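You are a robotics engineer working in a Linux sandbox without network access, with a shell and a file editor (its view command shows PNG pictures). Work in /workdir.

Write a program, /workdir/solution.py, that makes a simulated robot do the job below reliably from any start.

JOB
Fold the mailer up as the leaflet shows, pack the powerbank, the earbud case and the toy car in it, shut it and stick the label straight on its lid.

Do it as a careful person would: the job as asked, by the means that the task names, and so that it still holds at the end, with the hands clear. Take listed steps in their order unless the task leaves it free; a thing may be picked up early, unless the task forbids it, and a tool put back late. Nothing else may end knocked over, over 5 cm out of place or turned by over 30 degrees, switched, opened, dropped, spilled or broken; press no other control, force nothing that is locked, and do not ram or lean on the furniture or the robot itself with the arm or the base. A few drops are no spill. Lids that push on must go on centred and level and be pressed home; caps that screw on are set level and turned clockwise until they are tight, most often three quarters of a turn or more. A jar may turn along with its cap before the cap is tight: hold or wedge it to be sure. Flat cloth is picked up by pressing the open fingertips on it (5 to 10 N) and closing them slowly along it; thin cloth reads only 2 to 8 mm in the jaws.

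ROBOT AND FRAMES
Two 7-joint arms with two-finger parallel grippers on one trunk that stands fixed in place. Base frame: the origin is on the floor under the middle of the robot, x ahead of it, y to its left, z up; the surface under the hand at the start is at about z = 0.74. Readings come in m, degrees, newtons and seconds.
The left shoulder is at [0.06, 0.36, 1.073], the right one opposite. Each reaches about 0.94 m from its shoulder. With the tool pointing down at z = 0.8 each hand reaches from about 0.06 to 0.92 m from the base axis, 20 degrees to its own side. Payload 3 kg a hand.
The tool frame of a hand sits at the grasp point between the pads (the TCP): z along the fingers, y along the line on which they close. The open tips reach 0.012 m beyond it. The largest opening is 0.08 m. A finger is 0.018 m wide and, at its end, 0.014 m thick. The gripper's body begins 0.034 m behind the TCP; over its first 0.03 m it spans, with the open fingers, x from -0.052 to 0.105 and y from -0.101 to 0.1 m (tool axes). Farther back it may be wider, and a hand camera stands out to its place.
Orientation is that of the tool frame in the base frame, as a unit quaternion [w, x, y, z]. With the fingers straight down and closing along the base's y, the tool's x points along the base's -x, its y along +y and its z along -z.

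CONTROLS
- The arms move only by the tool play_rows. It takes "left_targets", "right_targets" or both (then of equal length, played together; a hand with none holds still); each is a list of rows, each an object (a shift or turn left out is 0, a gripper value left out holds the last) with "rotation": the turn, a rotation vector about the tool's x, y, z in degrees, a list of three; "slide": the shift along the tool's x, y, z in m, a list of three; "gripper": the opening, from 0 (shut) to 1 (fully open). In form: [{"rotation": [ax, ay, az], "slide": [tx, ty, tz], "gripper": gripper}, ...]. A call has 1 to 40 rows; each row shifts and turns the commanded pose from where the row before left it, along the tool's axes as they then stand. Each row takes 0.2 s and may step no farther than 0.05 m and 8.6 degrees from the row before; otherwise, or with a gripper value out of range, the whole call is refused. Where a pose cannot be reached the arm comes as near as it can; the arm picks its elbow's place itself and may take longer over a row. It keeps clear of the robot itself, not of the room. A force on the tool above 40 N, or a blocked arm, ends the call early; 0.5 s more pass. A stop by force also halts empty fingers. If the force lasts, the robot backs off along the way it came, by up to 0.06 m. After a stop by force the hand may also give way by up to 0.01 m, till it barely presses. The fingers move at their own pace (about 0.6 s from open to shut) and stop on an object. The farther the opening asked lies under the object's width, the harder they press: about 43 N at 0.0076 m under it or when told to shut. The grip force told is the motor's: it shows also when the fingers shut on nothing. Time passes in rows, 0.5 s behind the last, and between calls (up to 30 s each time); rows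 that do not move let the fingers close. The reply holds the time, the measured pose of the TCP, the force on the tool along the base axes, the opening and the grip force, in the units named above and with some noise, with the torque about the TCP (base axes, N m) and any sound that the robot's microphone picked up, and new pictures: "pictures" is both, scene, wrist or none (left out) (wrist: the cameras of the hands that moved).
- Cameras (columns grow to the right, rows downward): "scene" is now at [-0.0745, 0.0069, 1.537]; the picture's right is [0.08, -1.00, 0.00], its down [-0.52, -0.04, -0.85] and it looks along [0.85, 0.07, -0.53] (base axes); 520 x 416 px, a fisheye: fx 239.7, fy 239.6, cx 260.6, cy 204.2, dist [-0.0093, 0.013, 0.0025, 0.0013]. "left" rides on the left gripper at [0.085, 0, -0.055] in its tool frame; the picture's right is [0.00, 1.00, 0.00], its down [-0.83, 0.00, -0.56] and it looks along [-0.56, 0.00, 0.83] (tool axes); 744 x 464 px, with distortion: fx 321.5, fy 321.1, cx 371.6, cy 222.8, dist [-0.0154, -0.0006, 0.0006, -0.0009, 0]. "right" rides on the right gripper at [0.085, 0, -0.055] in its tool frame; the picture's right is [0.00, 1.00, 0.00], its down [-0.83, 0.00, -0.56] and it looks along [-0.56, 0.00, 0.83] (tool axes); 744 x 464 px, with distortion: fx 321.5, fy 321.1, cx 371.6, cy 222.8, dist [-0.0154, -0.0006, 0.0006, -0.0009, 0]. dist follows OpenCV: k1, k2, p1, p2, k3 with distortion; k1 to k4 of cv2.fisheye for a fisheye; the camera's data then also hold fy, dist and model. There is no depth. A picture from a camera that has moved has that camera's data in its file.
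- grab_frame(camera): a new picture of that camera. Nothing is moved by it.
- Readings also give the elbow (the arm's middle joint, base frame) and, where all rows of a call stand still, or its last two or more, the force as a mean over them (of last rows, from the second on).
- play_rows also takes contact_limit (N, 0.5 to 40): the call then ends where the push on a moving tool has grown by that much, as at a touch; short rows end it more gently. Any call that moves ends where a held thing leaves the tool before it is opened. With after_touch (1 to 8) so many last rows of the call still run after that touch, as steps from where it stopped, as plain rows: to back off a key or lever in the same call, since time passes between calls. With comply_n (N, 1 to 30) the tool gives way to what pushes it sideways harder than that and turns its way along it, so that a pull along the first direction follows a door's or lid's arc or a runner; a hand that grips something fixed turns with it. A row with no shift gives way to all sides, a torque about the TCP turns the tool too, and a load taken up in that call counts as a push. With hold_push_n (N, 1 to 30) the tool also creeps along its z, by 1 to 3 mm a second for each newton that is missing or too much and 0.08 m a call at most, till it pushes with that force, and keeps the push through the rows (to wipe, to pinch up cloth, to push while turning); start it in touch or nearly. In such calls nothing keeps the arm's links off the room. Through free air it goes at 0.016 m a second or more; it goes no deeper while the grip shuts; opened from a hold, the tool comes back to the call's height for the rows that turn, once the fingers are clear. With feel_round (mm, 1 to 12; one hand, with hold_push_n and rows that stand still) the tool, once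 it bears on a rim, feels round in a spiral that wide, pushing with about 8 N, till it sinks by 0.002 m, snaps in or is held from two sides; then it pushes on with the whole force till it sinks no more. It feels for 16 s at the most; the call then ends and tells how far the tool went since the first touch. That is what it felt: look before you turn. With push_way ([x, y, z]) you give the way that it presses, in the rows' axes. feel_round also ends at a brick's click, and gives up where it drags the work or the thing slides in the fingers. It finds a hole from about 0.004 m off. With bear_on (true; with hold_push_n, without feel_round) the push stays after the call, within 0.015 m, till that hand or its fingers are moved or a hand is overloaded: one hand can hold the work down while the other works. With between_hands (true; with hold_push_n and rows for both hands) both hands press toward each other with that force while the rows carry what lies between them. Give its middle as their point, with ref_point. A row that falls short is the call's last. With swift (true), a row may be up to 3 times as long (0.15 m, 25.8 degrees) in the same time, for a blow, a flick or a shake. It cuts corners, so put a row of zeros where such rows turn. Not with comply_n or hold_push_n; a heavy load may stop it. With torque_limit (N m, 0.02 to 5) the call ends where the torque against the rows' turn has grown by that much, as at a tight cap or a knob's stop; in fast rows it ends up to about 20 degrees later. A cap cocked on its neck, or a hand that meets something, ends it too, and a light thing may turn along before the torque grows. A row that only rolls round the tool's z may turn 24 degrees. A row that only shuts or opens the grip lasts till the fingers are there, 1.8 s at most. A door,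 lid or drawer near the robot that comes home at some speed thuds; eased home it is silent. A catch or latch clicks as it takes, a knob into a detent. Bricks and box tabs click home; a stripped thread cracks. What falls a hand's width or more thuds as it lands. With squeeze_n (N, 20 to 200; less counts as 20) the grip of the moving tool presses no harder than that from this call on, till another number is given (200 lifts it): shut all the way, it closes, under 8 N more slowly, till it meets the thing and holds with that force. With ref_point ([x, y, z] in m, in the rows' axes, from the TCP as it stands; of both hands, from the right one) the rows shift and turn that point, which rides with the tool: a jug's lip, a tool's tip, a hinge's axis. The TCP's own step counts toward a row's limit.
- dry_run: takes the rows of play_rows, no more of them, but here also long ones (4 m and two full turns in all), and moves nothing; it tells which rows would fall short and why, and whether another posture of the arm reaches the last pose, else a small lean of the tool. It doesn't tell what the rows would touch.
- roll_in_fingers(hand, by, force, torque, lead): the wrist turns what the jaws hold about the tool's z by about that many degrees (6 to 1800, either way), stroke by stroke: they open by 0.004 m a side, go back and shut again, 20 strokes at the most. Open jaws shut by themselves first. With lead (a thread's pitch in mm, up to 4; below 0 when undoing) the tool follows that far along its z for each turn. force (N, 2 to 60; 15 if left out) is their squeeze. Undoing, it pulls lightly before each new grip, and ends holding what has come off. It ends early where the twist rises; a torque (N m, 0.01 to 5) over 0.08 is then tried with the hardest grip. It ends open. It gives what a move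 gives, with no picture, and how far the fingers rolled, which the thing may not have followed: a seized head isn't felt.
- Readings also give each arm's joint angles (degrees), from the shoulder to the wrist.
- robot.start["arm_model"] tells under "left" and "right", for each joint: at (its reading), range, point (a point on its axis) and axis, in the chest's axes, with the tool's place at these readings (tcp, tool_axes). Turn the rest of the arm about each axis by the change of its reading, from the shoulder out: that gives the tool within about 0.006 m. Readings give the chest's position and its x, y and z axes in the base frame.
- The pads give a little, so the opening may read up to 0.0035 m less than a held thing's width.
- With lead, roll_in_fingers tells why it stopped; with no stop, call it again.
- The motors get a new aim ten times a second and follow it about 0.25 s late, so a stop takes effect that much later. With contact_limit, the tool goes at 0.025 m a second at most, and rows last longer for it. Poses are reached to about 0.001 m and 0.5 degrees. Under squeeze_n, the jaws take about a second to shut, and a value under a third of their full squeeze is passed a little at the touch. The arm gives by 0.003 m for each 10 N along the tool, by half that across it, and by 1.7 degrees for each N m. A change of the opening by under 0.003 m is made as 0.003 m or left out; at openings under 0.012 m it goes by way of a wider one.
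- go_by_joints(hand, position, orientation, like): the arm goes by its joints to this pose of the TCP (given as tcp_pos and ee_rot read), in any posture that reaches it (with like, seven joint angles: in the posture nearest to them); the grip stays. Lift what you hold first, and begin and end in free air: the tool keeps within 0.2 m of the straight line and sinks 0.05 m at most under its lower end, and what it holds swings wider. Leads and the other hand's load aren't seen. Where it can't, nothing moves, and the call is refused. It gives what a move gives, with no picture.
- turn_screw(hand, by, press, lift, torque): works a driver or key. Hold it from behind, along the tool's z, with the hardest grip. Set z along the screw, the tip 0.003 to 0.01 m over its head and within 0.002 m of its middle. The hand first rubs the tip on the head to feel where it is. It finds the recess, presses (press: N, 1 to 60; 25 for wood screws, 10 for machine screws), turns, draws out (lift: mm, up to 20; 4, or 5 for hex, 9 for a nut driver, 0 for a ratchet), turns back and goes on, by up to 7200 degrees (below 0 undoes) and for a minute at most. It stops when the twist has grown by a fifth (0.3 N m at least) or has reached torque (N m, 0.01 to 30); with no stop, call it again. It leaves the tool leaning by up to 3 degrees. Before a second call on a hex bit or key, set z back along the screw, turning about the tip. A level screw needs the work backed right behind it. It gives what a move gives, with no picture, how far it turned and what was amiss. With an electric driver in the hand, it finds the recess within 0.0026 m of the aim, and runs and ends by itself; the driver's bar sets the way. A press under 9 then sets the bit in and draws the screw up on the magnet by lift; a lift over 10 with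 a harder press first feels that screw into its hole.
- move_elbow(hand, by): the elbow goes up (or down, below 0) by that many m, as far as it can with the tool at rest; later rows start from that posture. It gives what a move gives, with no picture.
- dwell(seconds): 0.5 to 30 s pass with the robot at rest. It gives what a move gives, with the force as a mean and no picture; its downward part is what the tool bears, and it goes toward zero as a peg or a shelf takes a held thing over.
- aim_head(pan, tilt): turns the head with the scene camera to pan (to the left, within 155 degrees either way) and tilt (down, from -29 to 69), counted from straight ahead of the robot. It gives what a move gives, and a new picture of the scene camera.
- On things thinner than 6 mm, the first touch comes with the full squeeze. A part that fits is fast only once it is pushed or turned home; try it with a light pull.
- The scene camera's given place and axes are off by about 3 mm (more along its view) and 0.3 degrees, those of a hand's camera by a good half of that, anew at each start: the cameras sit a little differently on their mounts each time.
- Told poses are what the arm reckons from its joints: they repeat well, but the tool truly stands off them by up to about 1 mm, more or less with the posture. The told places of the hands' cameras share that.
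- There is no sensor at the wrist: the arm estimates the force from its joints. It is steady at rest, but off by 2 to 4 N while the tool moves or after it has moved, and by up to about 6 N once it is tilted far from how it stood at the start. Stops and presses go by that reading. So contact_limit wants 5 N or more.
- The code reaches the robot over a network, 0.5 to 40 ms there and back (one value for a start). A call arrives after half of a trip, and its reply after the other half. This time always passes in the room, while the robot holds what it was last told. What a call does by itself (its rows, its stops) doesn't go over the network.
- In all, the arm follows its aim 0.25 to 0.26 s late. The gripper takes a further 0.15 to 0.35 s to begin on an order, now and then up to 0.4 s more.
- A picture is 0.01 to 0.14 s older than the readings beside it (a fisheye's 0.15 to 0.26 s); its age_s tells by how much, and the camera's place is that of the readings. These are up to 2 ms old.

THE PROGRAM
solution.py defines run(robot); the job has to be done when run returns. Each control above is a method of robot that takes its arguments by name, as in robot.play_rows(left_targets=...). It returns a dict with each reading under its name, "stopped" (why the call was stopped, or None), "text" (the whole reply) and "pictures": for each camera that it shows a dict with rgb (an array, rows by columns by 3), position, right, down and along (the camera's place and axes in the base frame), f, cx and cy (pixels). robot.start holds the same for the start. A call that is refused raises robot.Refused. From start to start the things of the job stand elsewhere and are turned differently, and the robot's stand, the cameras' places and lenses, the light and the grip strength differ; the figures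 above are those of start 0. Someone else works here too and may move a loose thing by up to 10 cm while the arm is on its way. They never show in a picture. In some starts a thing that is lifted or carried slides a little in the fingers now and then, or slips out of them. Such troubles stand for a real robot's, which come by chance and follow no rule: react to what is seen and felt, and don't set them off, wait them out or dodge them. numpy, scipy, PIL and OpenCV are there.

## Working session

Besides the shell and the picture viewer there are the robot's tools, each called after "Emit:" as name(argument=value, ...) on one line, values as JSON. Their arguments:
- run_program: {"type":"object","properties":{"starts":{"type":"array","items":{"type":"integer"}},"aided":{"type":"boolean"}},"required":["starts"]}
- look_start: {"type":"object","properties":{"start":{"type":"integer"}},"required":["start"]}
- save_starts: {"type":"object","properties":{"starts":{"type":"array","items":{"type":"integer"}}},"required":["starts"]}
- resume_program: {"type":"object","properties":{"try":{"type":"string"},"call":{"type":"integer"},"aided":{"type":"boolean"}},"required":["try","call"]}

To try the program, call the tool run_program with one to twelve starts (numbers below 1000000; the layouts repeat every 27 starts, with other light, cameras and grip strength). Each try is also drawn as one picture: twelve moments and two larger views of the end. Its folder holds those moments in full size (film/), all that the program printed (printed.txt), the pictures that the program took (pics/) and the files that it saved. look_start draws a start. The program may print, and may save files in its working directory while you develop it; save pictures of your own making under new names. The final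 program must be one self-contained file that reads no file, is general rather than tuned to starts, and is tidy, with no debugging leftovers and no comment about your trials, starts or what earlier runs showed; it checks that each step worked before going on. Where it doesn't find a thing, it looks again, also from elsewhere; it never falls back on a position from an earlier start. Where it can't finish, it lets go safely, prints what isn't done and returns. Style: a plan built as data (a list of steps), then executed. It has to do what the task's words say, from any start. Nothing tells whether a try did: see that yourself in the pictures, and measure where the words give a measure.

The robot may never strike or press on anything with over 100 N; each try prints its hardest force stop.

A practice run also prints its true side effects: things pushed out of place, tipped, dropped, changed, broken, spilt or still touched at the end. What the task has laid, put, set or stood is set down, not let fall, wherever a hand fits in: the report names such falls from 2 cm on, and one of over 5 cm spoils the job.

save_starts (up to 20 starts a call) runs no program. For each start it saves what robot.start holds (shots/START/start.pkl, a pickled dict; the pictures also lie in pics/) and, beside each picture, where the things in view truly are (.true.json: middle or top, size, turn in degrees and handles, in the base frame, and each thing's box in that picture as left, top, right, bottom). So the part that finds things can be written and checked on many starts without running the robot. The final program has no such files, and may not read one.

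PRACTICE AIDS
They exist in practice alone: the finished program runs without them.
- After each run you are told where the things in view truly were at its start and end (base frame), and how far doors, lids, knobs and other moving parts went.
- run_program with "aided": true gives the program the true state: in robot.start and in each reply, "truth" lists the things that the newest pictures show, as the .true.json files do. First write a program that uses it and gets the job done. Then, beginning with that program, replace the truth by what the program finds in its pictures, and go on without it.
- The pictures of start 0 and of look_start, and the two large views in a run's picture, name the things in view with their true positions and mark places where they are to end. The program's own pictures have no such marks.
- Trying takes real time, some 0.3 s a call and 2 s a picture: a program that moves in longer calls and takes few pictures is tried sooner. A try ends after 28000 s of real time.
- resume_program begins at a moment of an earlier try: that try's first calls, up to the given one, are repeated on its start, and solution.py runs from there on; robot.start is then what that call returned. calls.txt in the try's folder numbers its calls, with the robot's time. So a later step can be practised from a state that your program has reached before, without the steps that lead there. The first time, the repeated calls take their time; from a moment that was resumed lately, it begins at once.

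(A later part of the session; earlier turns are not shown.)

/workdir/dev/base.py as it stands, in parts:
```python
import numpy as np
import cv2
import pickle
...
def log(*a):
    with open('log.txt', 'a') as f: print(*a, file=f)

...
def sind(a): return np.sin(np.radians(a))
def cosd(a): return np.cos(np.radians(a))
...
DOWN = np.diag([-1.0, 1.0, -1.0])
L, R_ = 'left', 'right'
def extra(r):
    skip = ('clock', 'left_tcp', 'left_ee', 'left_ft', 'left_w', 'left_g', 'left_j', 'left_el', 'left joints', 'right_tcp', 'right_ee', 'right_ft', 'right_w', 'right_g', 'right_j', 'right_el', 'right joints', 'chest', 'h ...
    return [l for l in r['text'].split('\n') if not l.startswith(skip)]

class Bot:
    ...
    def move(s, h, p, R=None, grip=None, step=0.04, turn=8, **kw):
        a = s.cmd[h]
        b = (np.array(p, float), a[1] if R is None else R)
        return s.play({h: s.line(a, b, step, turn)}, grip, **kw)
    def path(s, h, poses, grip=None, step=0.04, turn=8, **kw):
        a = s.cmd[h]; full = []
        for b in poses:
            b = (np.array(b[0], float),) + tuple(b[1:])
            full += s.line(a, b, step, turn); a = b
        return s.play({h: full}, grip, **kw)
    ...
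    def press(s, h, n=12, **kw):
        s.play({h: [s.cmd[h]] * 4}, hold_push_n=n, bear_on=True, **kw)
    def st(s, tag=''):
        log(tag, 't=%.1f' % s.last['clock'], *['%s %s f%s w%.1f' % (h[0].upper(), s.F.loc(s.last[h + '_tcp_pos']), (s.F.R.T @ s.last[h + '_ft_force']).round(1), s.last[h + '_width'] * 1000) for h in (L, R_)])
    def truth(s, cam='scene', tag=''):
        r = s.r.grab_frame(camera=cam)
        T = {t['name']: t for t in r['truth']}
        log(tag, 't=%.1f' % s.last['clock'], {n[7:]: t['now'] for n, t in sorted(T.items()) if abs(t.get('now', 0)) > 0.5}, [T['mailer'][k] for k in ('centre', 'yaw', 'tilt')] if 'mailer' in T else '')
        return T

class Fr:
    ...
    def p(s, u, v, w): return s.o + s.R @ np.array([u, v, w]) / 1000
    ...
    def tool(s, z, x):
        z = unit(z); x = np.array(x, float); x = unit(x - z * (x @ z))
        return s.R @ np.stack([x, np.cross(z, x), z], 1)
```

```bash
cd /workdir; ./last
```

```text
/workdir/runs/007_start2
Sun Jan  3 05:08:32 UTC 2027
  ! ["stopped in row 6 (left hand): the force on the tool changed by as much as was asked; the commanded pose now lies on the row's line, as far along as the tool got"]
 t=8.8 L [  0.8 151.8  15. ] f[-5.6 -7.4 19.9] w79.9 R [ 248.5 -181.2  190.4] f[0.1 0.7 0.5] w0.0
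--- x vertical
 t=11.8 L [  1.1 152.2  15. ] f[-4.9 -5.4 19.8] w79.9 R [  24.6 -137.7   12.3] f[-0.8  0.3  3.5] w0.0
  ! ['stops so far: 1, the hardest at 40 N', 'stopped in row 4 (right hand): the force on the tool passed its limit at 40 N (the readings are from after the stop); the commanded pose is now the measured one']
 t=13.2 L [  1.3 152.5  15.4] f[-1.4 -1.9  3. ] w79.9 R [  24.4 -129.3   12.2] f[-0.8  0.4  0.6] w3.5
  ! ['stops so far: 1, the hardest at 40 N']
 t=14.3 L [  0.9 153.   15.4] f[-1.5  0.2  0.9] w79.9 R [  24.8 -127.4   18.2] f[-0.2  0.3 -0.8] w0.0
  ! ['stops so far: 1, the hardest at 40 N']
 t=16.1 L [  0.9 152.9  15.3] f[-1.7 -0.1  1.3] w79.9 R [  25.  -124.1   31.9] f[-0.1  0.7 -1.5] w0.0
 t=16.1 {} [[0.579, -0.05, 0.742], -89.0, 0]
  ! ['stops so far: 1, the hardest at 40 N']
  ! ['stops so far: 1, the hardest at 40 N']
 t=17.7 {} [[0.579, -0.05, 0.742], -89.0, 0]
  ! ['stops so far: 2, the hardest at 40 N', 'stopped in row 4 (right hand): the force on the tool passed its limit at 40 N (the readings are from after the stop); the commanded pose is now the measured one']
  ! ['stops so far: 2, the hardest at 40 N']
 t=20.0 {} [[0.579, -0.05, 0.742], -89.0, 0]
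--- x toward
  ! ['stops so far: 2, the hardest at 40 N']
  ! ['stops so far: 3, the hardest at 47 N', 'stopped in row 2 (right hand): the force on the tool passed its limit at 47 N (the readings are from after the stop); the commanded pose is now the measured one']
 t=21.9 L [  1.  152.7  15.4] f[0.  0.8 0. ] w79.9 R [  24.9 -136.5   13.3] f[-0.1 -0.5  0.6] w0.0
  ! ['stops so far: 4, the hardest at 47 N', 'stopped in row 4 (right hand): the force on the tool passed its limit at 40 N (the readings are from after the stop); the commanded pose is now the measured one']
 t=23.4 L [  1.1 152.6  15.4] f[ 0.   0.9 -0.1] w79.9 R [  25.3 -128.2   13.2] f[-0.4  0.4 -1.9] w0.0
  ! ['stops so far: 4, the hardest at 47 N']
 t=24.5 L [  1.1 152.5  15.4] f[ 0.   0.6 -0.4] w79.9 R [  24.6 -126.4   19.2] f[ 0.4  0.8 -0.1] w0.0
  ! ['stops so far: 4, the hardest at 47 N']
 t=26.2 L [  1.1 152.5  15.4] f[-0.1  0.5 -0.5] w79.9 R [  25.  -122.4   33.8] f[ 0.4  1.2 -0.7] w0.0
 t=26.2 {} [[0.58, -0.05, 0.742], -89.0, 0]
  ! ['stops so far: 4, the hardest at 47 N']
  ! ['stops so far: 4, the hardest at 47 N']
 t=27.8 {} [[0.581, -0.05, 0.742], -89.0, 0]
  ! ['stops so far: 4, the hardest at 47 N']
  ! ['stops so far: 4, the hardest at 47 N']
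 t=29.9 {} [[0.581, -0.05, 0.742], -89.0, 0]
--- y outer
  ! ['stops so far: 4, the hardest at 47 N']
  ! ['stops so far: 5, the hardest at 78 N', 'stopped in row 2 (right hand): the force on the tool passed its limit at 78 N (the readings are from after the stop); the commanded pose is now the measured one']
 t=34.0 L [  1.  152.6  15.4] f[-0.2 -0.2 -0.6] w79.9 R [  25.4 -141.3   12.4] f[-0.5  0.5  0.4] w0.0
  ! ['stops so far: 5, the hardest at 78 N']
 t=35.4 L [  1.2 152.4  15.5] f[-0.  -0.6 -0.8] w79.9 R [  24.7 -132.8   12.2] f[ 1.7 -3.1  7.4] w0.4
  ! ['stops so far: 5, the hardest at 78 N']
 t=36.7 L [  1.1 152.5  15.4] f[-0.  -0.6 -0.9] w79.9 R [  24.8 -131.9   18.4] f[-0.6  0.  -1.3] w0.0
  ! ['stops so far: 5, the hardest at 78 N']
 t=38.4 L [  1.1 152.5  15.4] f[-0.  -0.6 -0.9] w79.9 R [  24.9 -127.8   32.5] f[-1.4 -0.6  0.2] w0.0
 t=38.4 {} [[0.582, -0.05, 0.742], -89.0, 0]
  ! ['stops so far: 5, the hardest at 78 N']
  ! ['stops so far: 5, the hardest at 78 N']
 t=42.2 {} [[0.582, -0.05, 0.742], -89.0, 0]
  ! ['stops so far: 5, the hardest at 78 N']
  ! ['stops so far: 5, the hardest at 78 N']
 t=44.3 {} [[0.583, -0.05, 0.742], -89.0, 0]
--- y inner
  ! ['stops so far: 5, the hardest at 78 N']
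  ! ['stops so far: 5, the hardest at 78 N']
 t=48.3 L [  1.3 152.5  15.6] f[-0.6  0.3  0.1] w79.9 R [ 25.3 -89.1  15. ] f[1.6 0.4 5.1] w79.7
  ! ['stops so far: 5, the hardest at 78 N']
 t=49.7 L [  1.2 152.4  15.6] f[-0.5  0.2  0. ] w79.9 R [ 24.  -80.2  14.9] f[ 0.4 -2.4  3.7] w79.9
  ! ['stops so far: 5, the hardest at 78 N']
 t=50.8 L [  1.2 152.4  15.5] f[-0.4  0.2  0.1] w79.9 R [ 24.8 -79.4  20.9] f[0.7 1.2 0.1] w79.7
  ! ['stops so far: 5, the hardest at 78 N']
 t=52.6 L [  1.2 152.4  15.5] f[-0.5  0.2  0.1] w79.9 R [ 24.5 -76.3  35. ] f[ 0.   0.6 -0.1] w79.7
 t=52.6 {} [[0.583, -0.05, 0.742], -89.0, 0]
  ! ['right hand out of reach, approached as far as the arm can: row 2 (row 2: the arm would meet the other arm; short by 0.009 m and 0.0 degrees)', 'stops so far: 5, the hardest at 78 N']
  ! ['stops so far: 5, the hardest at 78 N']
 t=56.4 {} [[0.583, -0.05, 0.742], -89.0, 0]
  ! ['stops so far: 5, the hardest at 78 N']
  ! ['stops so far: 5, the hardest at 78 N']
 t=58.5 {} [[0.583, -0.05, 0.742], -89.0, 0]
```

```bash
cd /workdir; sed -i "s/skip = ('clock',/skip = ('stops so far', 'clock',/" dev/base.py; sed -i "s/    return \[l for l in r\['text'\]/    return [l[:150] for l in r['text']/" dev/base.py; cat > dev/e2.py <<'EOF'
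def run(robot):
    b = Bot(robot)
    T = {t['name']: t for t in robot.start['truth']}
    F = b.F = Fr(T['mailer']['centre'], T['mailer']['yaw'])
    b.move(R_, [0.4, -0.3, 0.93], DOWN, grip=0)
    b.move(L, F.p(0, 170, 120), F.tool([0, 0, -1], [0, -1, 0]), grip=1)
    b.move(L, F.p(0, 170, 20))
    r = b.move(L, F.p(0, 170, 10), step=0.001, contact_limit=6)
    b.press(L, 15); b.st()
    u = 25
    D = F.tool([0, 0, -1], [0, -1, 0])
    def attempt(name, R, pt, g, over=3.5, down=-0.7):
        log('---', name)
        T = b.truth('right')
        F = b.F = Fr(T['mailer']['centre'], T['mailer']['yaw'])
        off = R @ np.array(pt) / 1000
        P = lambda v, w: F.p(u, v, w) - off
        b.move(R_, P(-135, 40), R, grip=g)
        b.move(R_, P(-126, 4))
        b.move(R_, P(-126, down), step=0.001); b.st()
        b.move(R_, P(-122 + over, down), step=0.0007); b.st()
        r = 63 - over
        b.path(R_, [(P(-59 - r * cosd(a), r * sind(a)), R) for a in (2, 4, 6)], step=0.001); b.st()
        b.truth('right')
        b.path(R_, [(P(-59 - r * cosd(a), r * sind(a)), R) for a in (10, 15, 20)], step=0.002); b.st()
        b.truth('right')
        b.path(R_, [(P(-135, 20), R), (P(-135, 50), R)])
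        b.move(R_, F.p(u, -110, 50), D, grip=0)
        b.truth('right')
        b.move(R_, F.p(u, -110, 20), step=0.01)
        b.move(R_, F.p(u, -110, 14), step=0.001)
        b.move(R_, F.p(u, -110, 50))
    attempt('x vertical', D, [-9, 0, 12], 0)
    attempt('x toward', F.tool([0, -0.12, -1], [0, -1, 0]), [-9, 0, 12], 0)
    attempt('y outer', F.tool([0, 0, -1], [1, 0, 0]), [0, -13, 12], 0)
    attempt('y inner', F.tool([0, 0.06, -1], [1, 0, 0]), [0, 40, 12], 1, down=0)
EOF
cat dev/base.py dev/e2.py > solution.py
```

```text
(no output)
```

Emit:
run_program(starts=[2], aided=true)

```text
start 2: the program ran to its end; ended at 86 s after 65 calls; force stops 0; side effects: post box lid is still touched; picture: runs/008_start2/film.png
truly, at the start (base frame, m): mailer middle [0.576, -0.048, 0.741], turned -89.0 degrees; powerbank middle [0.841, 0.239, 0.75], turned 125.0 degrees; mailer inside top [0.58, -0.048, 0.743], turned -89.0 degrees; earbud case middle [0.83, 0.375, 0.751], turned -156.0 degrees; toy car middle [0.583, 0.295, 0.752], turned 51.0 degrees; label middle [0.713, -0.383, 0.815], turned -96.0 degrees; mailer right inner wall middle [0.579, -0.252, 0.741], turned to 0.0 degrees (shut 90.0, open 0.0); mailer right wall top middle [0.578, -0.218, 0.741], turned to 0.0 degrees (shut 90.0, open 0.0); mailer right outer wall middle [0.578, -0.183, 0.741], turned to -0.0 degrees (shut 90.0, open 0.0); mailer right front ear middle [0.489, -0.176, 0.741], turned to -0.0 degrees (shut 90.0, open 0.0); mailer left inner wall middle [0.572, 0.156, 0.741], turned to 0.0 degrees (shut 90.0, open 0.0); mailer right back ear middle [0.667, -0.173, 0.741], turned to 0.0 degrees (shut 90.0, open 0.0); mailer left wall top middle [0.573, 0.122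, 0.741], turned to 0.0 degrees (shut 90.0, open 0.0); mailer left outer wall middle [0.573, 0.087, 0.741], turned to -0.0 degrees (shut 90.0, open 0.0); label feeder middle [0.752, -0.387, 0.777], turned -96.0 degrees; mailer left back ear middle [0.663, 0.079, 0.741], turned to 0.0 degrees (shut 90.0, open 0.0)
truly, at the end (base frame, m): mailer middle [0.579, -0.049, 0.742], turned -89.0 degrees; powerbank middle [0.841, 0.239, 0.75], turned 125.0 degrees; mailer inside top [0.583, -0.049, 0.743], turned -89.0 degrees; earbud case middle [0.83, 0.375, 0.751], turned -156.0 degrees; toy car middle [0.583, 0.295, 0.752], turned 51.0 degrees; label middle [0.713, -0.383, 0.815], turned -96.0 degrees; mailer lid middle [0.759, -0.046, 0.741], turned to 0.1 degrees (shut 90.0, open 0.0); mailer front wall middle [0.489, -0.05, 0.742], turned to 0.1 degrees (shut 90.0, open 0.0); mailer back wall middle [0.67, -0.047, 0.742], turned to -0.2 degrees (shut 90.0, open 0.0); mailer tuck flap middle [0.844, -0.045, 0.741], turned to 0.0 degrees (shut 90.0, open 0.0); mailer right front ear middle [0.492, -0.176, 0.742], turned to 0.0 degrees (shut 90.0, open 0.0); mailer left lid wing middle [0.757, 0.069, 0.742], turned to 0.1 degrees (shut 90.0, open 0.0); mailer right lid wing middle [0.761, -0.161, 0.742], turned to 0.1 degrees (shut 90.0, open 0.0); mailer left back ear middle [0.666, 0.079, 0.742], turned to 0.0 degrees (shut 90.0, open 0.0); mailer right back ear middle [0.67, -0.174, 0.742], turned to 0.0 degrees (shut 90.0, open 0.0); mailer left front ear middle [0.488, 0.076, 0.742], turned to 0.0 degrees (shut 90.0, open 0.0)
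truly, parts that move: mailer right inner wall turns from 90 (shut) to 0 (open) degrees: 0 at the start, 0 to 0 on the way, 0 at the end; mailer right wall top turns from 90 (shut) to 0 (open) degrees: 0 at the start, 0 to 0 on the way, 0 at the end; mailer right outer wall turns from 90 (shut) to 0 (open) degrees: -0 at the start, -0 to -0 on the way, 0 at the end; mailer right front ear turns from 90 (shut) to 0 (open) degrees: -0 at the start, -0 to -0 on the way, 0 at the end; mailer left inner wall turns from 90 (shut) to 0 (open) degrees: 0 at the start, 0 to 0 on the way, 0 at the end; mailer right back ear turns from 90 (shut) to 0 (open) degrees: 0 at the start, 0 to 0 on the way, 0 at the end; mailer left wall top turns from 90 (shut) to 0 (open) degrees: 0 at the start, 0 to 0 on the way, -0 at the end; mailer left outer wall turns from 90 (shut) to 0 (open) degrees: -0 at the start, -0 to -0 on the way, 0 at the end
```

```bash
cd /workdir; ./last
```

```text
/workdir/runs/008_start2
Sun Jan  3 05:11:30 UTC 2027
  ! ["stopped in row 10 (left hand): the force on the tool changed by as much as was asked; the commanded pose now lies on the row's line, as far along as t"]
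 t=9.2 L [  0.4 171.8  15.1] f[-3.7 -5.1 14.7] w79.9 R [ 248.3 -180.7  190.4] f[-1.   0.1 -0.5] w0.0
--- x vertical
 t=9.2 {} [[0.577, -0.049, 0.742], -89.0, 0]
 t=13.5 L [-1.000e-01  1.715e+02  1.500e+01] f[-2.5 -1.2 14.4] w79.9 R [  24.  -135.1   12.6] f[-0.7  0.3  1.2] w0.0
 t=16.3 L [-1.000e-01  1.718e+02  1.500e+01] f[-2.6 -1.2 16.4] w79.9 R [  24.1 -129.1   12.7] f[ 1.7 -5.4  1.5] w0.0
 t=18.6 L [-1.00e-01  1.72e+02  1.50e+01] f[-2.2 -0.3 15.1] w79.9 R [  24.2 -129.1   19. ] f[-1.1 -2.9 -0.7] w0.0
 t=18.6 {'back wall': 0.9, 'lid': 0.9} [[0.579, -0.05, 0.744], -89.0, 2]
 t=20.9 L [ -0.2 172.4  15.1] f[-1.1  3.3 14.8] w79.9 R [  24.4 -127.7   32.4] f[ -0.4 -10.1  -1. ] w0.0
 t=20.9 {'back wall': 3.1, 'lid': 2.3} [[0.579, -0.05, 0.75], -89.0, 5]
 t=23.1 {} [[0.579, -0.05, 0.742], -89.0, 0]
--- x toward
 t=27.1 {} [[0.579, -0.05, 0.742], -89.0, 0]
 t=30.1 L [ -1.2 170.3  15.1] f[-1.8  1.3 14.4] w79.9 R [  24.8 -133.4   13.1] f[0.3 0.7 0.4] w0.0
 t=32.8 L [ -1.2 170.5  15.1] f[-1.4  2.6 15.1] w79.9 R [  24.4 -128.9   13.7] f[ 0.8 -9.1  0.9] w0.0
 t=35.1 L [ -1.3 170.8  15.1] f[-0.8  4.2 14.5] w79.9 R [  24.5 -128.6   18.9] f[ 2.7 -8.2 -0.5] w0.0
 t=35.1 {'back wall': 1.0} [[0.58, -0.05, 0.743], -89.0, 1]
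 t=37.4 L [ -1.2 171.2  15.2] f[-0.2  6.  14.3] w79.9 R [  24.5 -127.4   33.1] f[  2.1 -12.9   0.2] w0.0
 t=37.4 {'back wall': 3.7, 'front wall': 1.9, 'lid': 1.3} [[0.58, -0.05, 0.748], -89.0, 5]
 t=39.1 {'front wall': 1.0} [[0.58, -0.049, 0.742], -89.0, 0]
--- y outer
 t=43.0 {} [[0.579, -0.049, 0.742], -89.0, 0]
 t=48.2 L [ -0.2 170.4  15.2] f[-1.1  2.1 14.9] w79.9 R [  24.2 -138.9   13.3] f[ 0.   0.1 -0.3] w0.0
 t=50.9 L [ -0.2 170.4  15.2] f[-0.6  3.2 14.3] w79.9 R [  23.8 -134.4   13.1] f[ 1.4 -8.5 -0.5] w0.0
 t=53.2 L [ -0.2 170.6  15.2] f[-0.5  3.8 14.1] w79.9 R [  23.3 -134.2   18.6] f[ 1.3 -8.1 -1. ] w0.0
 t=53.2 {'back wall': 0.9, 'lid': 0.6} [[0.579, -0.049, 0.744], -89.0, 2]
 t=55.7 L [ -0.3 170.8  15.1] f[-2.   3.1 18.3] w79.9 R [  23.4 -132.    33.4] f[  0.7 -12.5  -0.3] w0.0
 t=55.7 {'back wall': 3.8, 'front wall': 1.3, 'lid': 1.7} [[0.58, -0.049, 0.749], -89.0, 5]
 t=60.3 {'front wall': 1.0} [[0.579, -0.049, 0.742], -89.0, 0]
--- y inner
 t=64.5 {'front wall': 0.6} [[0.579, -0.049, 0.742], -89.0, 0]
 t=69.6 L [ -0.4 170.3  15.2] f[-1.5  2.3 14.3] w79.9 R [ 24.  -85.7  16. ] f[-0.4  1.4 -0.4] w79.7
 t=72.3 L [ -0.4 170.5  15.2] f[-0.6  4.1 13.8] w79.9 R [ 23.6 -82.1  15.4] f[ 1.4 -9.2 -0.2] w79.9
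 t=74.7 L [ -0.8 171.1  15.2] f[-2.  6. 15.] w79.9 R [ 24.2 -81.2  21.8] f[  0.5 -10.2   0.2] w79.9
 t=74.7 {'back wall': 1.1, 'lid': 0.6} [[0.58, -0.049, 0.744], -89.0, 2]
 t=77.0 L [ -0.8 171.4  15.2] f[-1.3  7.9 14.1] w79.9 R [ 24.2 -79.5  36.1] f[  1.  -15.    0.7] w79.9
 t=77.0 {'back wall': 4.0, 'front wall': 2.1, 'lid': 1.4} [[0.581, -0.049, 0.749], -89.0, 5]
  ! ['right hand out of reach, approached as far as the arm can: row 2 (row 2: the arm would meet the other arm; short by 0.01 m and 0.0 degrees)']
 t=81.2 {'front wall': 1.0} [[0.579, -0.049, 0.742], -89.0, 0]
```

```bash
cd /workdir; sed -i 's/^import cv2$/import cv2\nnp.set_printoptions(suppress=True, linewidth=200)/' dev/base.py; cat > dev/e3.py <<'EOF'
def run(robot):
    b = Bot(robot)
    T = {t['name']: t for t in robot.start['truth']}
    F = b.F = Fr(T['mailer']['centre'], T['mailer']['yaw'])
    b.move(R_, [0.45, -0.3, 0.93], F.tool([0, 0, -1], [1, 0, 0]), grip=0)
    b.move(L, F.p(-80, 0, 120), F.tool([0.3, 0, -1], [-1, 0, 0]), grip=1)
    b.move(L, F.p(-80, 0, 22))
    r = b.move(L, F.p(-80, 0, 10), step=0.001, contact_limit=6)
    b.press(L, 20); b.st()
    u = 50
    R = F.tool([0, 0, -1], [1, 0, 0])
    off = R @ np.array([0, -13, 12]) / 1000
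    P = lambda v, w: F.p(u, v, w) - off
    b.move(R_, P(-135, 40), R)
    b.move(R_, P(-126, 4))
    b.move(R_, P(-126, -1.8), step=0.001); b.st()
    b.move(R_, P(-116, -1.8), step=0.0007); b.st()
    arc = lambda a, r: (P(-59 - r * cosd(a) - 1.4 * sind(a), r * sind(a) + 1.4 - 1.4 * cosd(a)), R)
    b.path(R_, [arc(a, 57) for a in (2, 4, 6)], step=0.001); b.st()
    b.path(R_, [arc(a, 57) for a in range(10, 46, 5)], step=0.002); b.st()
    b.truth('right', 45)
    b.move(R_, P(-135, 30), step=0.004)
    b.truth('right', 'rel')
    b.last = robot.dwell(seconds=10); b.truth('right', 'rel')
    b.move(R_, P(-130, 10), step=0.004)
    T = b.truth('right'); a0 = T['mailer front wall']['now']
    b.path(R_, [arc(a0 - 5, 68)], step=0.003)
    b.path(R_, [arc(a, 58 - max(0, a - 45) / 5) for a in np.arange(a0 - 3, 91, 3)], step=0.002); b.st()
    b.truth('right', 90)
    for A in (110, 130, 150, 170):
        b.path(R_, [(P(-135, 55), R)], step=0.006)
        b.truth('right', 'rel')
        b.last = robot.dwell(seconds=10); b.truth('right', 'rel')
        b.last = robot.dwell(seconds=20); T = b.truth('right', 'rel')
        b.path(R_, [(P(-125, 40), R), (P(-60, 45), R)] + [arc(a, 50) for a in range(90, A + 1, 5)], step=0.003); b.st()
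        b.truth('right', A)
    b.path(R_, [arc(A, 50), arc(140, 60), arc(120, 70), (P(-135, 70), R)], step=0.006)
    b.truth('right', 'rel')
    b.last = robot.dwell(seconds=10); b.truth('right', 'rel')
    b.last = robot.dwell(seconds=20); T = b.truth('right', 'rel')
EOF
cat dev/base.py dev/e3.py > solution.py
```

```text
(no output)
```

Emit:
run_program(starts=[2], aided=true)

```text
start 2: the program ran to its end; ended at 268 s after 62 calls; force stops 2, the hardest at 58 N; side effects: post box is still touched; picture: runs/009_start2/film.png
truly, at the start (base frame, m): mailer middle [0.576, -0.048, 0.741], turned -89.0 degrees; powerbank middle [0.841, 0.239, 0.75], turned 125.0 degrees; mailer inside top [0.58, -0.048, 0.743], turned -89.0 degrees; earbud case middle [0.83, 0.375, 0.751], turned -156.0 degrees; toy car middle [0.583, 0.295, 0.752], turned 51.0 degrees; label middle [0.713, -0.383, 0.815], turned -96.0 degrees; mailer right inner wall middle [0.579, -0.252, 0.741], turned to 0.0 degrees (shut 90.0, open 0.0); mailer right wall top middle [0.578, -0.218, 0.741], turned to 0.0 degrees (shut 90.0, open 0.0); mailer right outer wall middle [0.578, -0.183, 0.741], turned to -0.0 degrees (shut 90.0, open 0.0); mailer right front ear middle [0.489, -0.176, 0.741], turned to -0.0 degrees (shut 90.0, open 0.0); mailer left inner wall middle [0.572, 0.156, 0.741], turned to 0.0 degrees (shut 90.0, open 0.0); mailer right back ear middle [0.667, -0.173, 0.741], turned to 0.0 degrees (shut 90.0, open 0.0); mailer left wall top middle [0.573, 0.122, 0.741], turned to 0.0 degrees (shut 90.0, open 0.0); mailer left outer wall middle [0.573, 0.087, 0.741], turned to -0.0 degrees (shut 90.0, open 0.0); label feeder middle [0.752, -0.387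, 0.777], turned -96.0 degrees; mailer left back ear middle [0.663, 0.079, 0.741], turned to 0.0 degrees (shut 90.0, open 0.0)
truly, at the end (base frame, m): mailer middle [0.585, -0.047, 0.741], turned -87.0 degrees; powerbank middle [0.841, 0.239, 0.75], turned 125.0 degrees; mailer inside top [0.589, -0.047, 0.743], turned -87.0 degrees; earbud case middle [0.83, 0.375, 0.751], turned -156.0 degrees; toy car middle [0.583, 0.295, 0.752], turned 51.0 degrees; mailer left outer wall middle [0.579, 0.088, 0.741], turned to -0.0 degrees (shut 90.0, open 0.0); mailer left wall top middle [0.577, 0.122, 0.741], turned to -0.0 degrees (shut 90.0, open 0.0); mailer left front ear middle [0.49, 0.074, 0.742], turned to -0.0 degrees (shut 90.0, open 0.0); mailer left back ear middle [0.668, 0.083, 0.742], turned to 0.0 degrees (shut 90.0, open 0.0); mailer front wall middle [0.495, -0.052, 0.742], turned to 0.3 degrees (shut 90.0, open 0.0); mailer back wall middle [0.676, -0.043, 0.741], turned to -0.0 degrees (shut 90.0, open 0.0); mailer left inner wall middle [0.575, 0.157, 0.741], turned to 0.0 degrees (shut 90.0, open 0.0); mailer right front ear middle [0.502, -0.178, 0.742], turned to -0.0 degrees (shut 90.0, open 0.0); mailer left lid wing middle [0.759, 0.077, 0.742], turned to 0.0 degrees (shut 90.0, open 0.0); mailer right outer wall middle [0.592, -0.182, 0.741], turned to -0.0 degrees (shut 90.0, open 0.0); mailer lid middle [0.764, -0.039, 0.741], turned to 0.0 degrees (shut 90.0, open 0.0)
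truly, parts that move: mailer right inner wall turns from 90 (shut) to 0 (open) degrees: 0 at the start, 0 to 0 on the way, 0 at the end; mailer right wall top turns from 90 (shut) to 0 (open) degrees: 0 at the start, 0 to 0 on the way, 0 at the end; mailer right outer wall turns from 90 (shut) to 0 (open) degrees: -0 at the start, -0 to -0 on the way, -0 at the end; mailer right front ear turns from 90 (shut) to 0 (open) degrees: -0 at the start, -0 to -0 on the way, -0 at the end; mailer left inner wall turns from 90 (shut) to 0 (open) degrees: 0 at the start, 0 to 0 on the way, 0 at the end; mailer right back ear turns from 90 (shut) to 0 (open) degrees: 0 at the start, 0 to 0 on the way, 0 at the end; mailer left wall top turns from 90 (shut) to 0 (open) degrees: 0 at the start, 0 to 0 on the way, -0 at the end; mailer left outer wall turns from 90 (shut) to 0 (open) degrees: -0 at the start, -0 to -0 on the way, -0 at the end
```

```bash
cd /workdir; ./last
```

```text
/workdir/runs/009_start2
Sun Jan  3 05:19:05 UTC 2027
  ! ["stopped in row 9 (left hand): the force on the tool changed by as much as was asked; the commanded pose now lies on the row's line, as far along as th"]
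 t=10.8 L [-78.8   1.2  16.9] f[-5.6 -3.8 19.4] w79.9 R [ 249.6 -130.9  190.6] f[ 0.1  1.4 -0.4] w0.0
 t=15.9 L [-78.5   1.3  16.9] f[-5.6 -3.7 19.3] w79.9 R [  50.7 -138.8   12.3] f[0.6 1.8 1.8] w0.0
  ! ['stopped in row 7 (right hand): the force on the tool passed its limit at 42 N (the readings are from after the stop); the commanded pose is now the me']
 t=17.8 L [-78.6   1.1  17.4] f[-0.9  0.9  0.7] w79.9 R [  50.7 -138.3   12.7] f[ 0.2 -3.4 -1.9] w7.8
 t=21.8 L [-78.6   1.3  17.3] f[-0.9  0.7  0.1] w79.9 R [  48.9 -126.5   17. ] f[ 0.1  0.9 -1.7] w0.0
 t=26.9 L [-78.6   1.3  17.3] f[-1.1  0.4  0.4] w79.9 R [  48.7 -111.3   51.3] f[0.2 0.7 0.5] w0.0
45 t=26.9 {} [[0.585, -0.047, 0.741], -87.0, 0]
rel t=29.5 {} [[0.585, -0.047, 0.741], -87.0, 0]
rel t=40.0 {} [[0.585, -0.047, 0.741], -87.0, 0]
 t=41.8 {} [[0.585, -0.047, 0.741], -87.0, 0]
  ! ['stopped in row 6 (right hand): the force on the tool passed its limit at 58 N (the readings are from after the stop); the commanded pose is now the me']
 t=45.1 L [-78.7   1.4  17.3] f[-1.   0.7  0. ] w79.9 R [  48.7 -135.1   12.3] f[ 0.3  0.3 -0.5] w0.0
90 t=45.1 {} [[0.585, -0.047, 0.742], -87.0, 0]
rel t=47.6 {} [[0.585, -0.047, 0.741], -87.0, 0]
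rel t=58.2 {} [[0.585, -0.047, 0.741], -87.0, 0]
rel t=78.7 {} [[0.585, -0.047, 0.741], -87.0, 0]
 t=87.3 L [-78.6   1.3  17.3] f[-1.1  0.3  0.9] w79.9 R [ 49.1 -54.5  60.2] f[-0.1 -0.2 -1. ] w0.0
110 t=87.3 {} [[0.585, -0.047, 0.741], -87.0, 0]
rel t=91.0 {} [[0.585, -0.047, 0.741], -87.0, 0]
rel t=101.6 {} [[0.585, -0.047, 0.741], -87.0, 0]
rel t=122.1 {} [[0.585, -0.047, 0.741], -87.0, 0]
 t=132.8 L [-78.6   1.3  17.3] f[-0.4  0.1  0.5] w79.9 R [ 49.1 -37.9  52. ] f[ 0.7  1.3 -0.3] w0.0
130 t=132.8 {} [[0.585, -0.047, 0.741], -87.0, 0]
rel t=137.1 {} [[0.585, -0.047, 0.741], -87.0, 0]
rel t=147.6 {} [[0.585, -0.047, 0.741], -87.0, 0]
rel t=168.2 {} [[0.585, -0.047, 0.741], -87.0, 0]
 t=180.4 L [-78.6   1.3  17.3] f[-0.8  0.2  0.5] w79.9 R [ 49.4 -24.7  39.4] f[-0.7  1.   1.4] w0.0
150 t=180.4 {} [[0.585, -0.047, 0.741], -87.0, 0]
rel t=185.2 {} [[0.585, -0.047, 0.741], -87.0, 0]
rel t=195.7 {} [[0.585, -0.047, 0.741], -87.0, 0]
rel t=216.3 {} [[0.585, -0.047, 0.741], -87.0, 0]
 t=230.1 L [-78.6   1.3  17.3] f[-0.7  0.1  0. ] w79.9 R [ 48.8 -16.7  22.5] f[ 0.3  0.6 -0.4] w0.0
170 t=230.1 {} [[0.585, -0.047, 0.741], -87.0, 0]
rel t=236.7 {} [[0.585, -0.047, 0.741], -87.0, 0]
rel t=247.2 {} [[0.585, -0.047, 0.741], -87.0, 0]
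rel t=267.8 {} [[0.585, -0.047, 0.741], -87.0, 0]
```

```bash
cd /workdir; python3 - <<'EOF'
s=open('dev/e3.py').read()
s=s.replace("-1.8)","-0.5)").replace("P(-116,","P(-117,")
s=s.replace("    b.truth('right', 45)\n","    if b.truth('right', 45)['mailer front wall']['now'] < 10: return\n")
s=s.replace("        b.last = robot.dwell(seconds=10); b.truth('right', 'rel')\n        b.last = robot.dwell(seconds=20); T = b.truth('right', 'rel')\n","        b.last = robot.dwell(seconds=5); b.truth('right', 'rel')\n")
open('dev/e3.py','w').write(s)
EOF
cat dev/base.py dev/e3.py > solution.py
```

```text
(no output)
```

Emit:
run_program(starts=[2], aided=true)

```text
start 2: the program ran to its end; ended at 26 s after 12 calls; force stops 0; side effects: post box is still touched; picture: runs/010_start2/film.png
truly, at the start (base frame, m): mailer middle [0.576, -0.048, 0.741], turned -89.0 degrees; powerbank middle [0.841, 0.239, 0.75], turned 125.0 degrees; mailer inside top [0.58, -0.048, 0.743], turned -89.0 degrees; earbud case middle [0.83, 0.375, 0.751], turned -156.0 degrees; toy car middle [0.583, 0.295, 0.752], turned 51.0 degrees; label middle [0.713, -0.383, 0.815], turned -96.0 degrees; mailer right inner wall middle [0.579, -0.252, 0.741], turned to 0.0 degrees (shut 90.0, open 0.0); mailer right wall top middle [0.578, -0.218, 0.741], turned to 0.0 degrees (shut 90.0, open 0.0); mailer right outer wall middle [0.578, -0.183, 0.741], turned to -0.0 degrees (shut 90.0, open 0.0); mailer right front ear middle [0.489, -0.176, 0.741], turned to -0.0 degrees (shut 90.0, open 0.0); mailer left inner wall middle [0.572, 0.156, 0.741], turned to 0.0 degrees (shut 90.0, open 0.0); mailer right back ear middle [0.667, -0.173, 0.741], turned to 0.0 degrees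 (shut 90.0, open 0.0); mailer left wall top middle [0.573, 0.122, 0.741], turned to 0.0 degrees (shut 90.0, open 0.0); mailer left outer wall middle [0.573, 0.087, 0.741], turned to -0.0 degrees (shut 90.0, open 0.0); label feeder middle [0.752, -0.387, 0.777], turned -96.0 degrees; mailer left back ear middle [0.663, 0.079, 0.741], turned to 0.0 degrees (shut 90.0, open 0.0)
truly, at the end (base frame, m): mailer middle [0.58, -0.05, 0.741], turned -88.0 degrees; powerbank middle [0.841, 0.239, 0.75], turned 125.0 degrees; mailer inside top [0.584, -0.05, 0.743], turned -88.0 degrees; earbud case middle [0.83, 0.375, 0.751], turned -156.0 degrees; toy car middle [0.583, 0.295, 0.752], turned 51.0 degrees; mailer left outer wall middle [0.576, 0.085, 0.742], turned to 0.0 degrees (shut 90.0, open 0.0); mailer front wall middle [0.49, -0.053, 0.742], turned to 0.0 degrees (shut 90.0, open 0.0); mailer left wall top middle [0.574, 0.12, 0.742], turned to -0.0 degrees (shut 90.0, open 0.0); mailer right front ear middle [0.495, -0.179, 0.742], turned to 0.0 degrees (shut 90.0, open 0.0); mailer left back ear middle [0.665, 0.079, 0.742], turned to 0.0 degrees (shut 90.0, open 0.0); mailer left front ear middle [0.487, 0.073, 0.742], turned to 0.0 degrees (shut 90.0, open 0.0); mailer back wall middle [0.671, -0.047, 0.741], turned to -0.0 degrees (shut 90.0, open 0.0); mailer left inner wall middle [0.573, 0.154, 0.742], turned to -0.0 degrees (shut 90.0, open 0.0); mailer right outer wall middle [0.584, -0.185, 0.742], turned to 0.0 degrees (shut 90.0, open 0.0); mailer left lid wing middle [0.756, 0.071, 0.742], turned to 0.0 degrees (shut 90.0, open 0.0); mailer lid middle [0.759, -0.044, 0.741], turned to 0.0 degrees (shut 90.0, open 0.0)
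truly, parts that move: mailer right inner wall turns from 90 (shut) to 0 (open) degrees: 0 at the start, 0 to 0 on the way, 0 at the end; mailer right wall top turns from 90 (shut) to 0 (open) degrees: 0 at the start, 0 to 0 on the way, 0 at the end; mailer right outer wall turns from 90 (shut) to 0 (open) degrees: -0 at the start, -0 to -0 on the way, 0 at the end; mailer right front ear turns from 90 (shut) to 0 (open) degrees: -0 at the start, -0 to -0 on the way, 0 at the end; mailer left inner wall turns from 90 (shut) to 0 (open) degrees: 0 at the start, 0 to 0 on the way, -0 at the end; mailer right back ear turns from 90 (shut) to 0 (open) degrees: 0 at the start, 0 to 0 on the way, 0 at the end; mailer left wall top turns from 90 (shut) to 0 (open) degrees: 0 at the start, 0 to 0 on the way, -0 at the end; mailer left outer wall turns from 90 (shut) to 0 (open) degrees: -0 at the start, -0 to -0 on the way, 0 at the end
```

```bash
cd /workdir; ./last
```

```text
/workdir/runs/010_start2
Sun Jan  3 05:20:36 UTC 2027
  ! ["stopped in row 9 (left hand): the force on the tool changed by as much as was asked; the commanded pose now lies on the row's line, as far along as th"]
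 t=10.8 L [-78.8   1.2  16.9] f[-5.6 -3.8 19.4] w79.9 R [ 249.6 -130.9  190.6] f[ 0.1  1.4 -0.4] w0.0
 t=15.7 L [-78.5   1.3  16.9] f[-5.5 -3.7 19.4] w79.9 R [  50.4 -139.    12.8] f[-0.2  1.7  0. ] w0.0
 t=18.9 L [-78.3   2.2  17. ] f[-4.3 -0.7 18.2] w79.9 R [  51.3 -132.1   12.8] f[ 2.4 -4.   1.7] w0.0
 t=20.8 L [-78.2   2.7  16.9] f[-4.1  0.1 19.9] w79.9 R [  51.8 -130.3   17.8] f[ 3.1 -3.4 -1.4] w0.0
 t=25.9 L [-78.1   2.9  16.9] f[-3.5  0.2 19.9] w79.9 R [  50.9 -112.8   53.8] f[1.  0.6 0.2] w0.0
45 t=25.9 {} [[0.58, -0.05, 0.741], -88.0, 0]
```

```bash
cd /workdir; python3 - <<'EOF'
s=open('dev/e3.py').read()
s=s.replace("F.p(-80, 0, 120), F.tool([0.3, 0, -1], [-1, 0, 0])","F.p(0, 48, 120), F.tool([0, -0.35, -1], [-0.01, 1, 0])").replace("F.p(-80, 0, 22)","F.p(0, 48, 23)").replace("F.p(-80, 0, 10)","F.p(0, 48, 10)").replace("u = 50","u = 25")
s=s.replace("    b.move(L, F.p(0, 48, 120)","    b.move(L, F.p(-100, 0, 150), F.tool([0, 0, -1], [-1, 0, 0]))\n    b.move(L, F.p(0, 48, 120)")
s=s.replace("    R = F.tool([0, 0, -1], [1, 0, 0])\n    off = R @ np.array([0, -13, 12]) / 1000","    R = F.tool([0, 0, -1], [0, -1, 0])\n    off = R @ np.array([-9, 0, 12]) / 1000")
open('dev/e3.py','w').write(s)
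EOF
cat dev/base.py dev/e3.py > solution.py
```

```text
(no output)
```

Emit:
run_program(starts=[2], aided=true)

```text
start 2: the program ran to its end; ended at 29 s after 13 calls; force stops 0; side effects: post box is still touched; picture: runs/011_start2/film.png
truly, at the start (base frame, m): mailer middle [0.576, -0.048, 0.741], turned -89.0 degrees; powerbank middle [0.841, 0.239, 0.75], turned 125.0 degrees; mailer inside top [0.58, -0.048, 0.743], turned -89.0 degrees; earbud case middle [0.83, 0.375, 0.751], turned -156.0 degrees; toy car middle [0.583, 0.295, 0.752], turned 51.0 degrees; label middle [0.713, -0.383, 0.815], turned -96.0 degrees; mailer right inner wall middle [0.579, -0.252, 0.741], turned to 0.0 degrees (shut 90.0, open 0.0); mailer right wall top middle [0.578, -0.218, 0.741], turned to 0.0 degrees (shut 90.0, open 0.0); mailer right outer wall middle [0.578, -0.183, 0.741], turned to -0.0 degrees (shut 90.0, open 0.0); mailer right front ear middle [0.489, -0.176, 0.741], turned to -0.0 degrees (shut 90.0, open 0.0); mailer left inner wall middle [0.572, 0.156, 0.741], turned to 0.0 degrees (shut 90.0, open 0.0); mailer right back ear middle [0.667, -0.173, 0.741], turned to 0.0 degrees (shut 90.0, open 0.0); mailer left wall top middle [0.573, 0.122, 0.741], turned to 0.0 degrees (shut 90.0, open 0.0); mailer left outer wall middle [0.573, 0.087, 0.741], turned to -0.0 degrees (shut 90.0, open 0.0); label feeder middle [0.752, -0.387, 0.777], turned -96.0 degrees; mailer left back ear middle [0.663, 0.079, 0.741], turned to 0.0 degrees (shut 90.0, open 0.0)
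truly, at the end (base frame, m): mailer middle [0.577, -0.049, 0.741], turned -89.0 degrees; powerbank middle [0.841, 0.239, 0.75], turned 125.0 degrees; mailer inside top [0.581, -0.049, 0.743], turned -89.0 degrees; earbud case middle [0.83, 0.375, 0.751], turned -156.0 degrees; toy car middle [0.583, 0.295, 0.752], turned 51.0 degrees; label middle [0.713, -0.383, 0.815], turned -96.0 degrees; mailer back wall middle [0.668, -0.047, 0.741], turned to -0.0 degrees (shut 90.0, open 0.0); mailer front wall middle [0.487, -0.051, 0.742], turned to 0.9 degrees (shut 90.0, open 0.0); mailer right front ear middle [0.491, -0.177, 0.742], turned to -0.0 degrees (shut 90.0, open 0.0); mailer lid middle [0.756, -0.045, 0.742], turned to 0.1 degrees (shut 90.0, open 0.0); mailer left back ear middle [0.663, 0.079, 0.742], turned to 0.0 degrees (shut 90.0, open 0.0); mailer right back ear middle [0.669, -0.173, 0.742], turned to 0.0 degrees (shut 90.0, open 0.0); mailer left outer wall middle [0.574, 0.086, 0.742], turned to 0.2 degrees (shut 90.0, open 0.0); mailer right outer wall middle [0.58, -0.184, 0.742], turned to 0.1 degrees (shut 90.0, open 0.0); mailer left front ear middle [0.485, 0.075, 0.742], turned to -0.0 degrees (shut 90.0, open 0.0); mailer left lid wing middle [0.754, 0.071, 0.742], turned to 0.0 degrees (shut 90.0, open 0.0)
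truly, parts that move: mailer right inner wall turns from 90 (shut) to 0 (open) degrees: 0 at the start, 0 to 0 on the way, 0 at the end; mailer right wall top turns from 90 (shut) to 0 (open) degrees: 0 at the start, 0 to 0 on the way, 0 at the end; mailer right outer wall turns from 90 (shut) to 0 (open) degrees: -0 at the start, -0 to 0.1 on the way, 0.1 at the end; mailer right front ear turns from 90 (shut) to 0 (open) degrees: -0 at the start, -0 to -0 on the way, -0 at the end; mailer left inner wall turns from 90 (shut) to 0 (open) degrees: 0 at the start, 0 to 0 on the way, 0 at the end; mailer right back ear turns from 90 (shut) to 0 (open) degrees: 0 at the start, 0 to 0 on the way, 0 at the end; mailer left wall top turns from 90 (shut) to 0 (open) degrees: 0 at the start, 0 to 0 on the way, -0 at the end; mailer left outer wall turns from 90 (shut) to 0 (open) degrees: -0 at the start, -0 to 0.2 on the way, 0.2 at the end
```

```bash
cd /workdir; ./last
```

```text
/workdir/runs/011_start2
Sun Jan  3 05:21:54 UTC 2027
  ! ["stopped in row 10 (left hand): the force on the tool changed by as much as was asked; the commanded pose now lies on the row's line, as far along as t"]
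 t=13.8 L [ 0.4 48.8 17. ] f[-3.9  0.2 20.4] w79.9 R [ 249.4 -130.7  190.6] f[-0.  -0.3 -0.1] w0.0
 t=19.0 L [ 0.4 48.7 17. ] f[-2.5  2.8 19.4] w79.9 R [  23.9 -135.6   12.4] f[-1.1  0.2  0.5] w0.0
 t=22.2 L [ 0.5 49.  17. ] f[-3.2  2.3 20.9] w79.9 R [  24.8 -130.3   12.2] f[  1.4 -10.7   1.9] w0.0
 t=24.1 L [ 0.6 49.4 17. ] f[-2.5  3.2 20.5] w79.9 R [  25.3 -129.7   16.6] f[ 0.7 -9.3 -2.4] w0.0
 t=29.2 L [ 0.6 49.4 17. ] f[-2.   2.7 20.8] w79.9 R [  24.6 -109.4   53. ] f[ 0.1  0.8 -1.5] w0.0
45 t=29.2 {'front wall': 0.9} [[0.577, -0.049, 0.741], -89.0, 0]
```

```bash
cd /workdir; cat runs/011_start2/calls.txt; cat > dev/e4.py <<'EOF'
def run(robot):
    b = Bot(robot)
    u = 25
    def attempt(name, z, x, pt, g, over=6, down=-0.5):
        log('---', name)
        T = b.truth('right')
        F = b.F = Fr(T['mailer']['centre'], T['mailer']['yaw'])
        R = F.tool(z, x)
        off = R @ np.array(pt) / 1000
        P = lambda v, w: F.p(u, v, w) - off
        b.move(R_, P(-135, 40), R, grip=g)
        b.move(R_, P(-125, 4))
        b.move(R_, P(-125, down), step=0.001); b.st()
        b.move(R_, P(-122 + over, down), step=0.0007); b.st()
        r = 63 - over
        for a in (4, 8, 12, 16, 20, 30):
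            b.path(R_, [(P(-59 - r * cosd(a), r * sind(a)), R)], step=0.001); b.st(a)
            T = b.truth('right')
            if a > 4 and T['mailer front wall']['now'] < 2: break
        b.path(R_, [(P(-135, 20), R), (P(-135, 50), R)])
        return b.truth('right')['mailer front wall']['now'] > 4
    if attempt('y outer', [0, 0, -1], [1, 0, 0], [0, -13, 12], 0): return
    if attempt('x toward', [0, -0.1, -1], [0, -1, 0], [-9, 0, 12], 0): return
    if attempt('x vertical', [0, 0, -1], [0, -1, 0], [-9, 0, 12], 0): return
EOF
cat dev/base.py dev/e4.py > solution.py
```

```text
1 2.9 s play_rows
2 5.9 s play_rows
3 8.8 s play_rows
4 9.9 s play_rows
5 12.5 s play_rows
6 13.8 s play_rows
7 16.7 s play_rows
8 17.5 s play_rows
9 19.0 s play_rows
10 22.2 s play_rows
11 24.1 s play_rows
12 29.2 s play_rows
13 29.2 s grab_frame
```

Emit:
resume_program(try="runs/011_start2", call=6, aided=true)

```text
start 2: the program ran to its end; ended at 48 s after 33 calls; force stops 1, the hardest at 40 N; side effects: post box is still touched; picture: runs/012_start2/film.png
truly, at the start (base frame, m): mailer middle [0.576, -0.048, 0.741], turned -89.0 degrees; powerbank middle [0.841, 0.239, 0.75], turned 125.0 degrees; mailer inside top [0.58, -0.048, 0.743], turned -89.0 degrees; earbud case middle [0.83, 0.375, 0.751], turned -156.0 degrees; toy car middle [0.583, 0.295, 0.752], turned 51.0 degrees; label middle [0.713, -0.383, 0.815], turned -96.0 degrees; mailer right inner wall middle [0.579, -0.252, 0.741], turned to 0.0 degrees (shut 90.0, open 0.0); mailer right wall top middle [0.578, -0.218, 0.741], turned to 0.0 degrees (shut 90.0, open 0.0); mailer right outer wall middle [0.578, -0.183, 0.741], turned to -0.0 degrees (shut 90.0, open 0.0); mailer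 right front ear middle [0.489, -0.176, 0.741], turned to -0.0 degrees (shut 90.0, open 0.0); mailer left inner wall middle [0.572, 0.156, 0.741], turned to 0.0 degrees (shut 90.0, open 0.0); mailer right back ear middle [0.667, -0.173, 0.741], turned to 0.0 degrees (shut 90.0, open 0.0); mailer left wall top middle [0.573, 0.122, 0.741], turned to 0.0 degrees (shut 90.0, open 0.0); mailer left outer wall middle [0.573, 0.087, 0.741], turned to -0.0 degrees (shut 90.0, open 0.0); label feeder middle [0.752, -0.387, 0.777], turned -96.0 degrees; mailer left back ear middle [0.663, 0.079, 0.741], turned to 0.0 degrees (shut 90.0, open 0.0)
truly, at the end (base frame, m): mailer middle [0.595, -0.048, 0.741], turned -88.0 degrees; powerbank middle [0.841, 0.239, 0.75], turned 125.0 degrees; mailer inside top [0.599, -0.048, 0.743], turned -88.0 degrees; earbud case middle [0.83, 0.375, 0.751], turned -156.0 degrees; toy car middle [0.583, 0.295, 0.752], turned 51.0 degrees; mailer back wall middle [0.686, -0.046, 0.741], turned to -0.0 degrees (shut 90.0, open 0.0); mailer front wall middle [0.505, -0.051, 0.742], turned to 0.4 degrees (shut 90.0, open 0.0); mailer right front ear middle [0.51, -0.177, 0.742], turned to 0.0 degrees (shut 90.0, open 0.0); mailer right outer wall middle [0.599, -0.183, 0.742], turned to 0.0 degrees (shut 90.0, open 0.0); mailer left outer wall middle [0.592, 0.087, 0.742], turned to 0.0 degrees (shut 90.0, open 0.0); mailer right back ear middle [0.688, -0.172, 0.742], turned to 0.0 degrees (shut 90.0, open 0.0); mailer left back ear middle [0.681, 0.08, 0.742], turned to 0.0 degrees (shut 90.0, open 0.0); mailer lid middle [0.775, -0.043, 0.741], turned to 0.0 degrees (shut 90.0, open 0.0); mailer left front ear middle [0.503, 0.076, 0.742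], turned to 0.0 degrees (shut 90.0, open 0.0); mailer right wall top middle [0.6, -0.218, 0.742], turned to -0.0 degrees (shut 90.0, open 0.0); mailer left wall top middle [0.591, 0.122, 0.742], turned to 0.0 degrees (shut 90.0, open 0.0)
truly, parts that move: mailer right inner wall turns from 90 (shut) to 0 (open) degrees: 0 at the start, 0 to 0 on the way, 0 at the end; mailer right wall top turns from 90 (shut) to 0 (open) degrees: 0 at the start, 0 to 0 on the way, -0 at the end; mailer right outer wall turns from 90 (shut) to 0 (open) degrees: -0 at the start, -0 to 0.1 on the way, 0 at the end; mailer right front ear turns from 90 (shut) to 0 (open) degrees: -0 at the start, -0 to -0 on the way, 0 at the end; mailer left inner wall turns from 90 (shut) to 0 (open) degrees: 0 at the start, 0 to 0 on the way, 0 at the end; mailer right back ear turns from 90 (shut) to 0 (open) degrees: 0 at the start, 0 to 0 on the way, 0 at the end; mailer left wall top turns from 90 (shut) to 0 (open) degrees: 0 at the start, 0 to 0 on the way, 0 at the end; mailer left outer wall turns from 90 (shut) to 0 (open) degrees: -0 at the start, -0 to -0 on the way, 0 at the end
```

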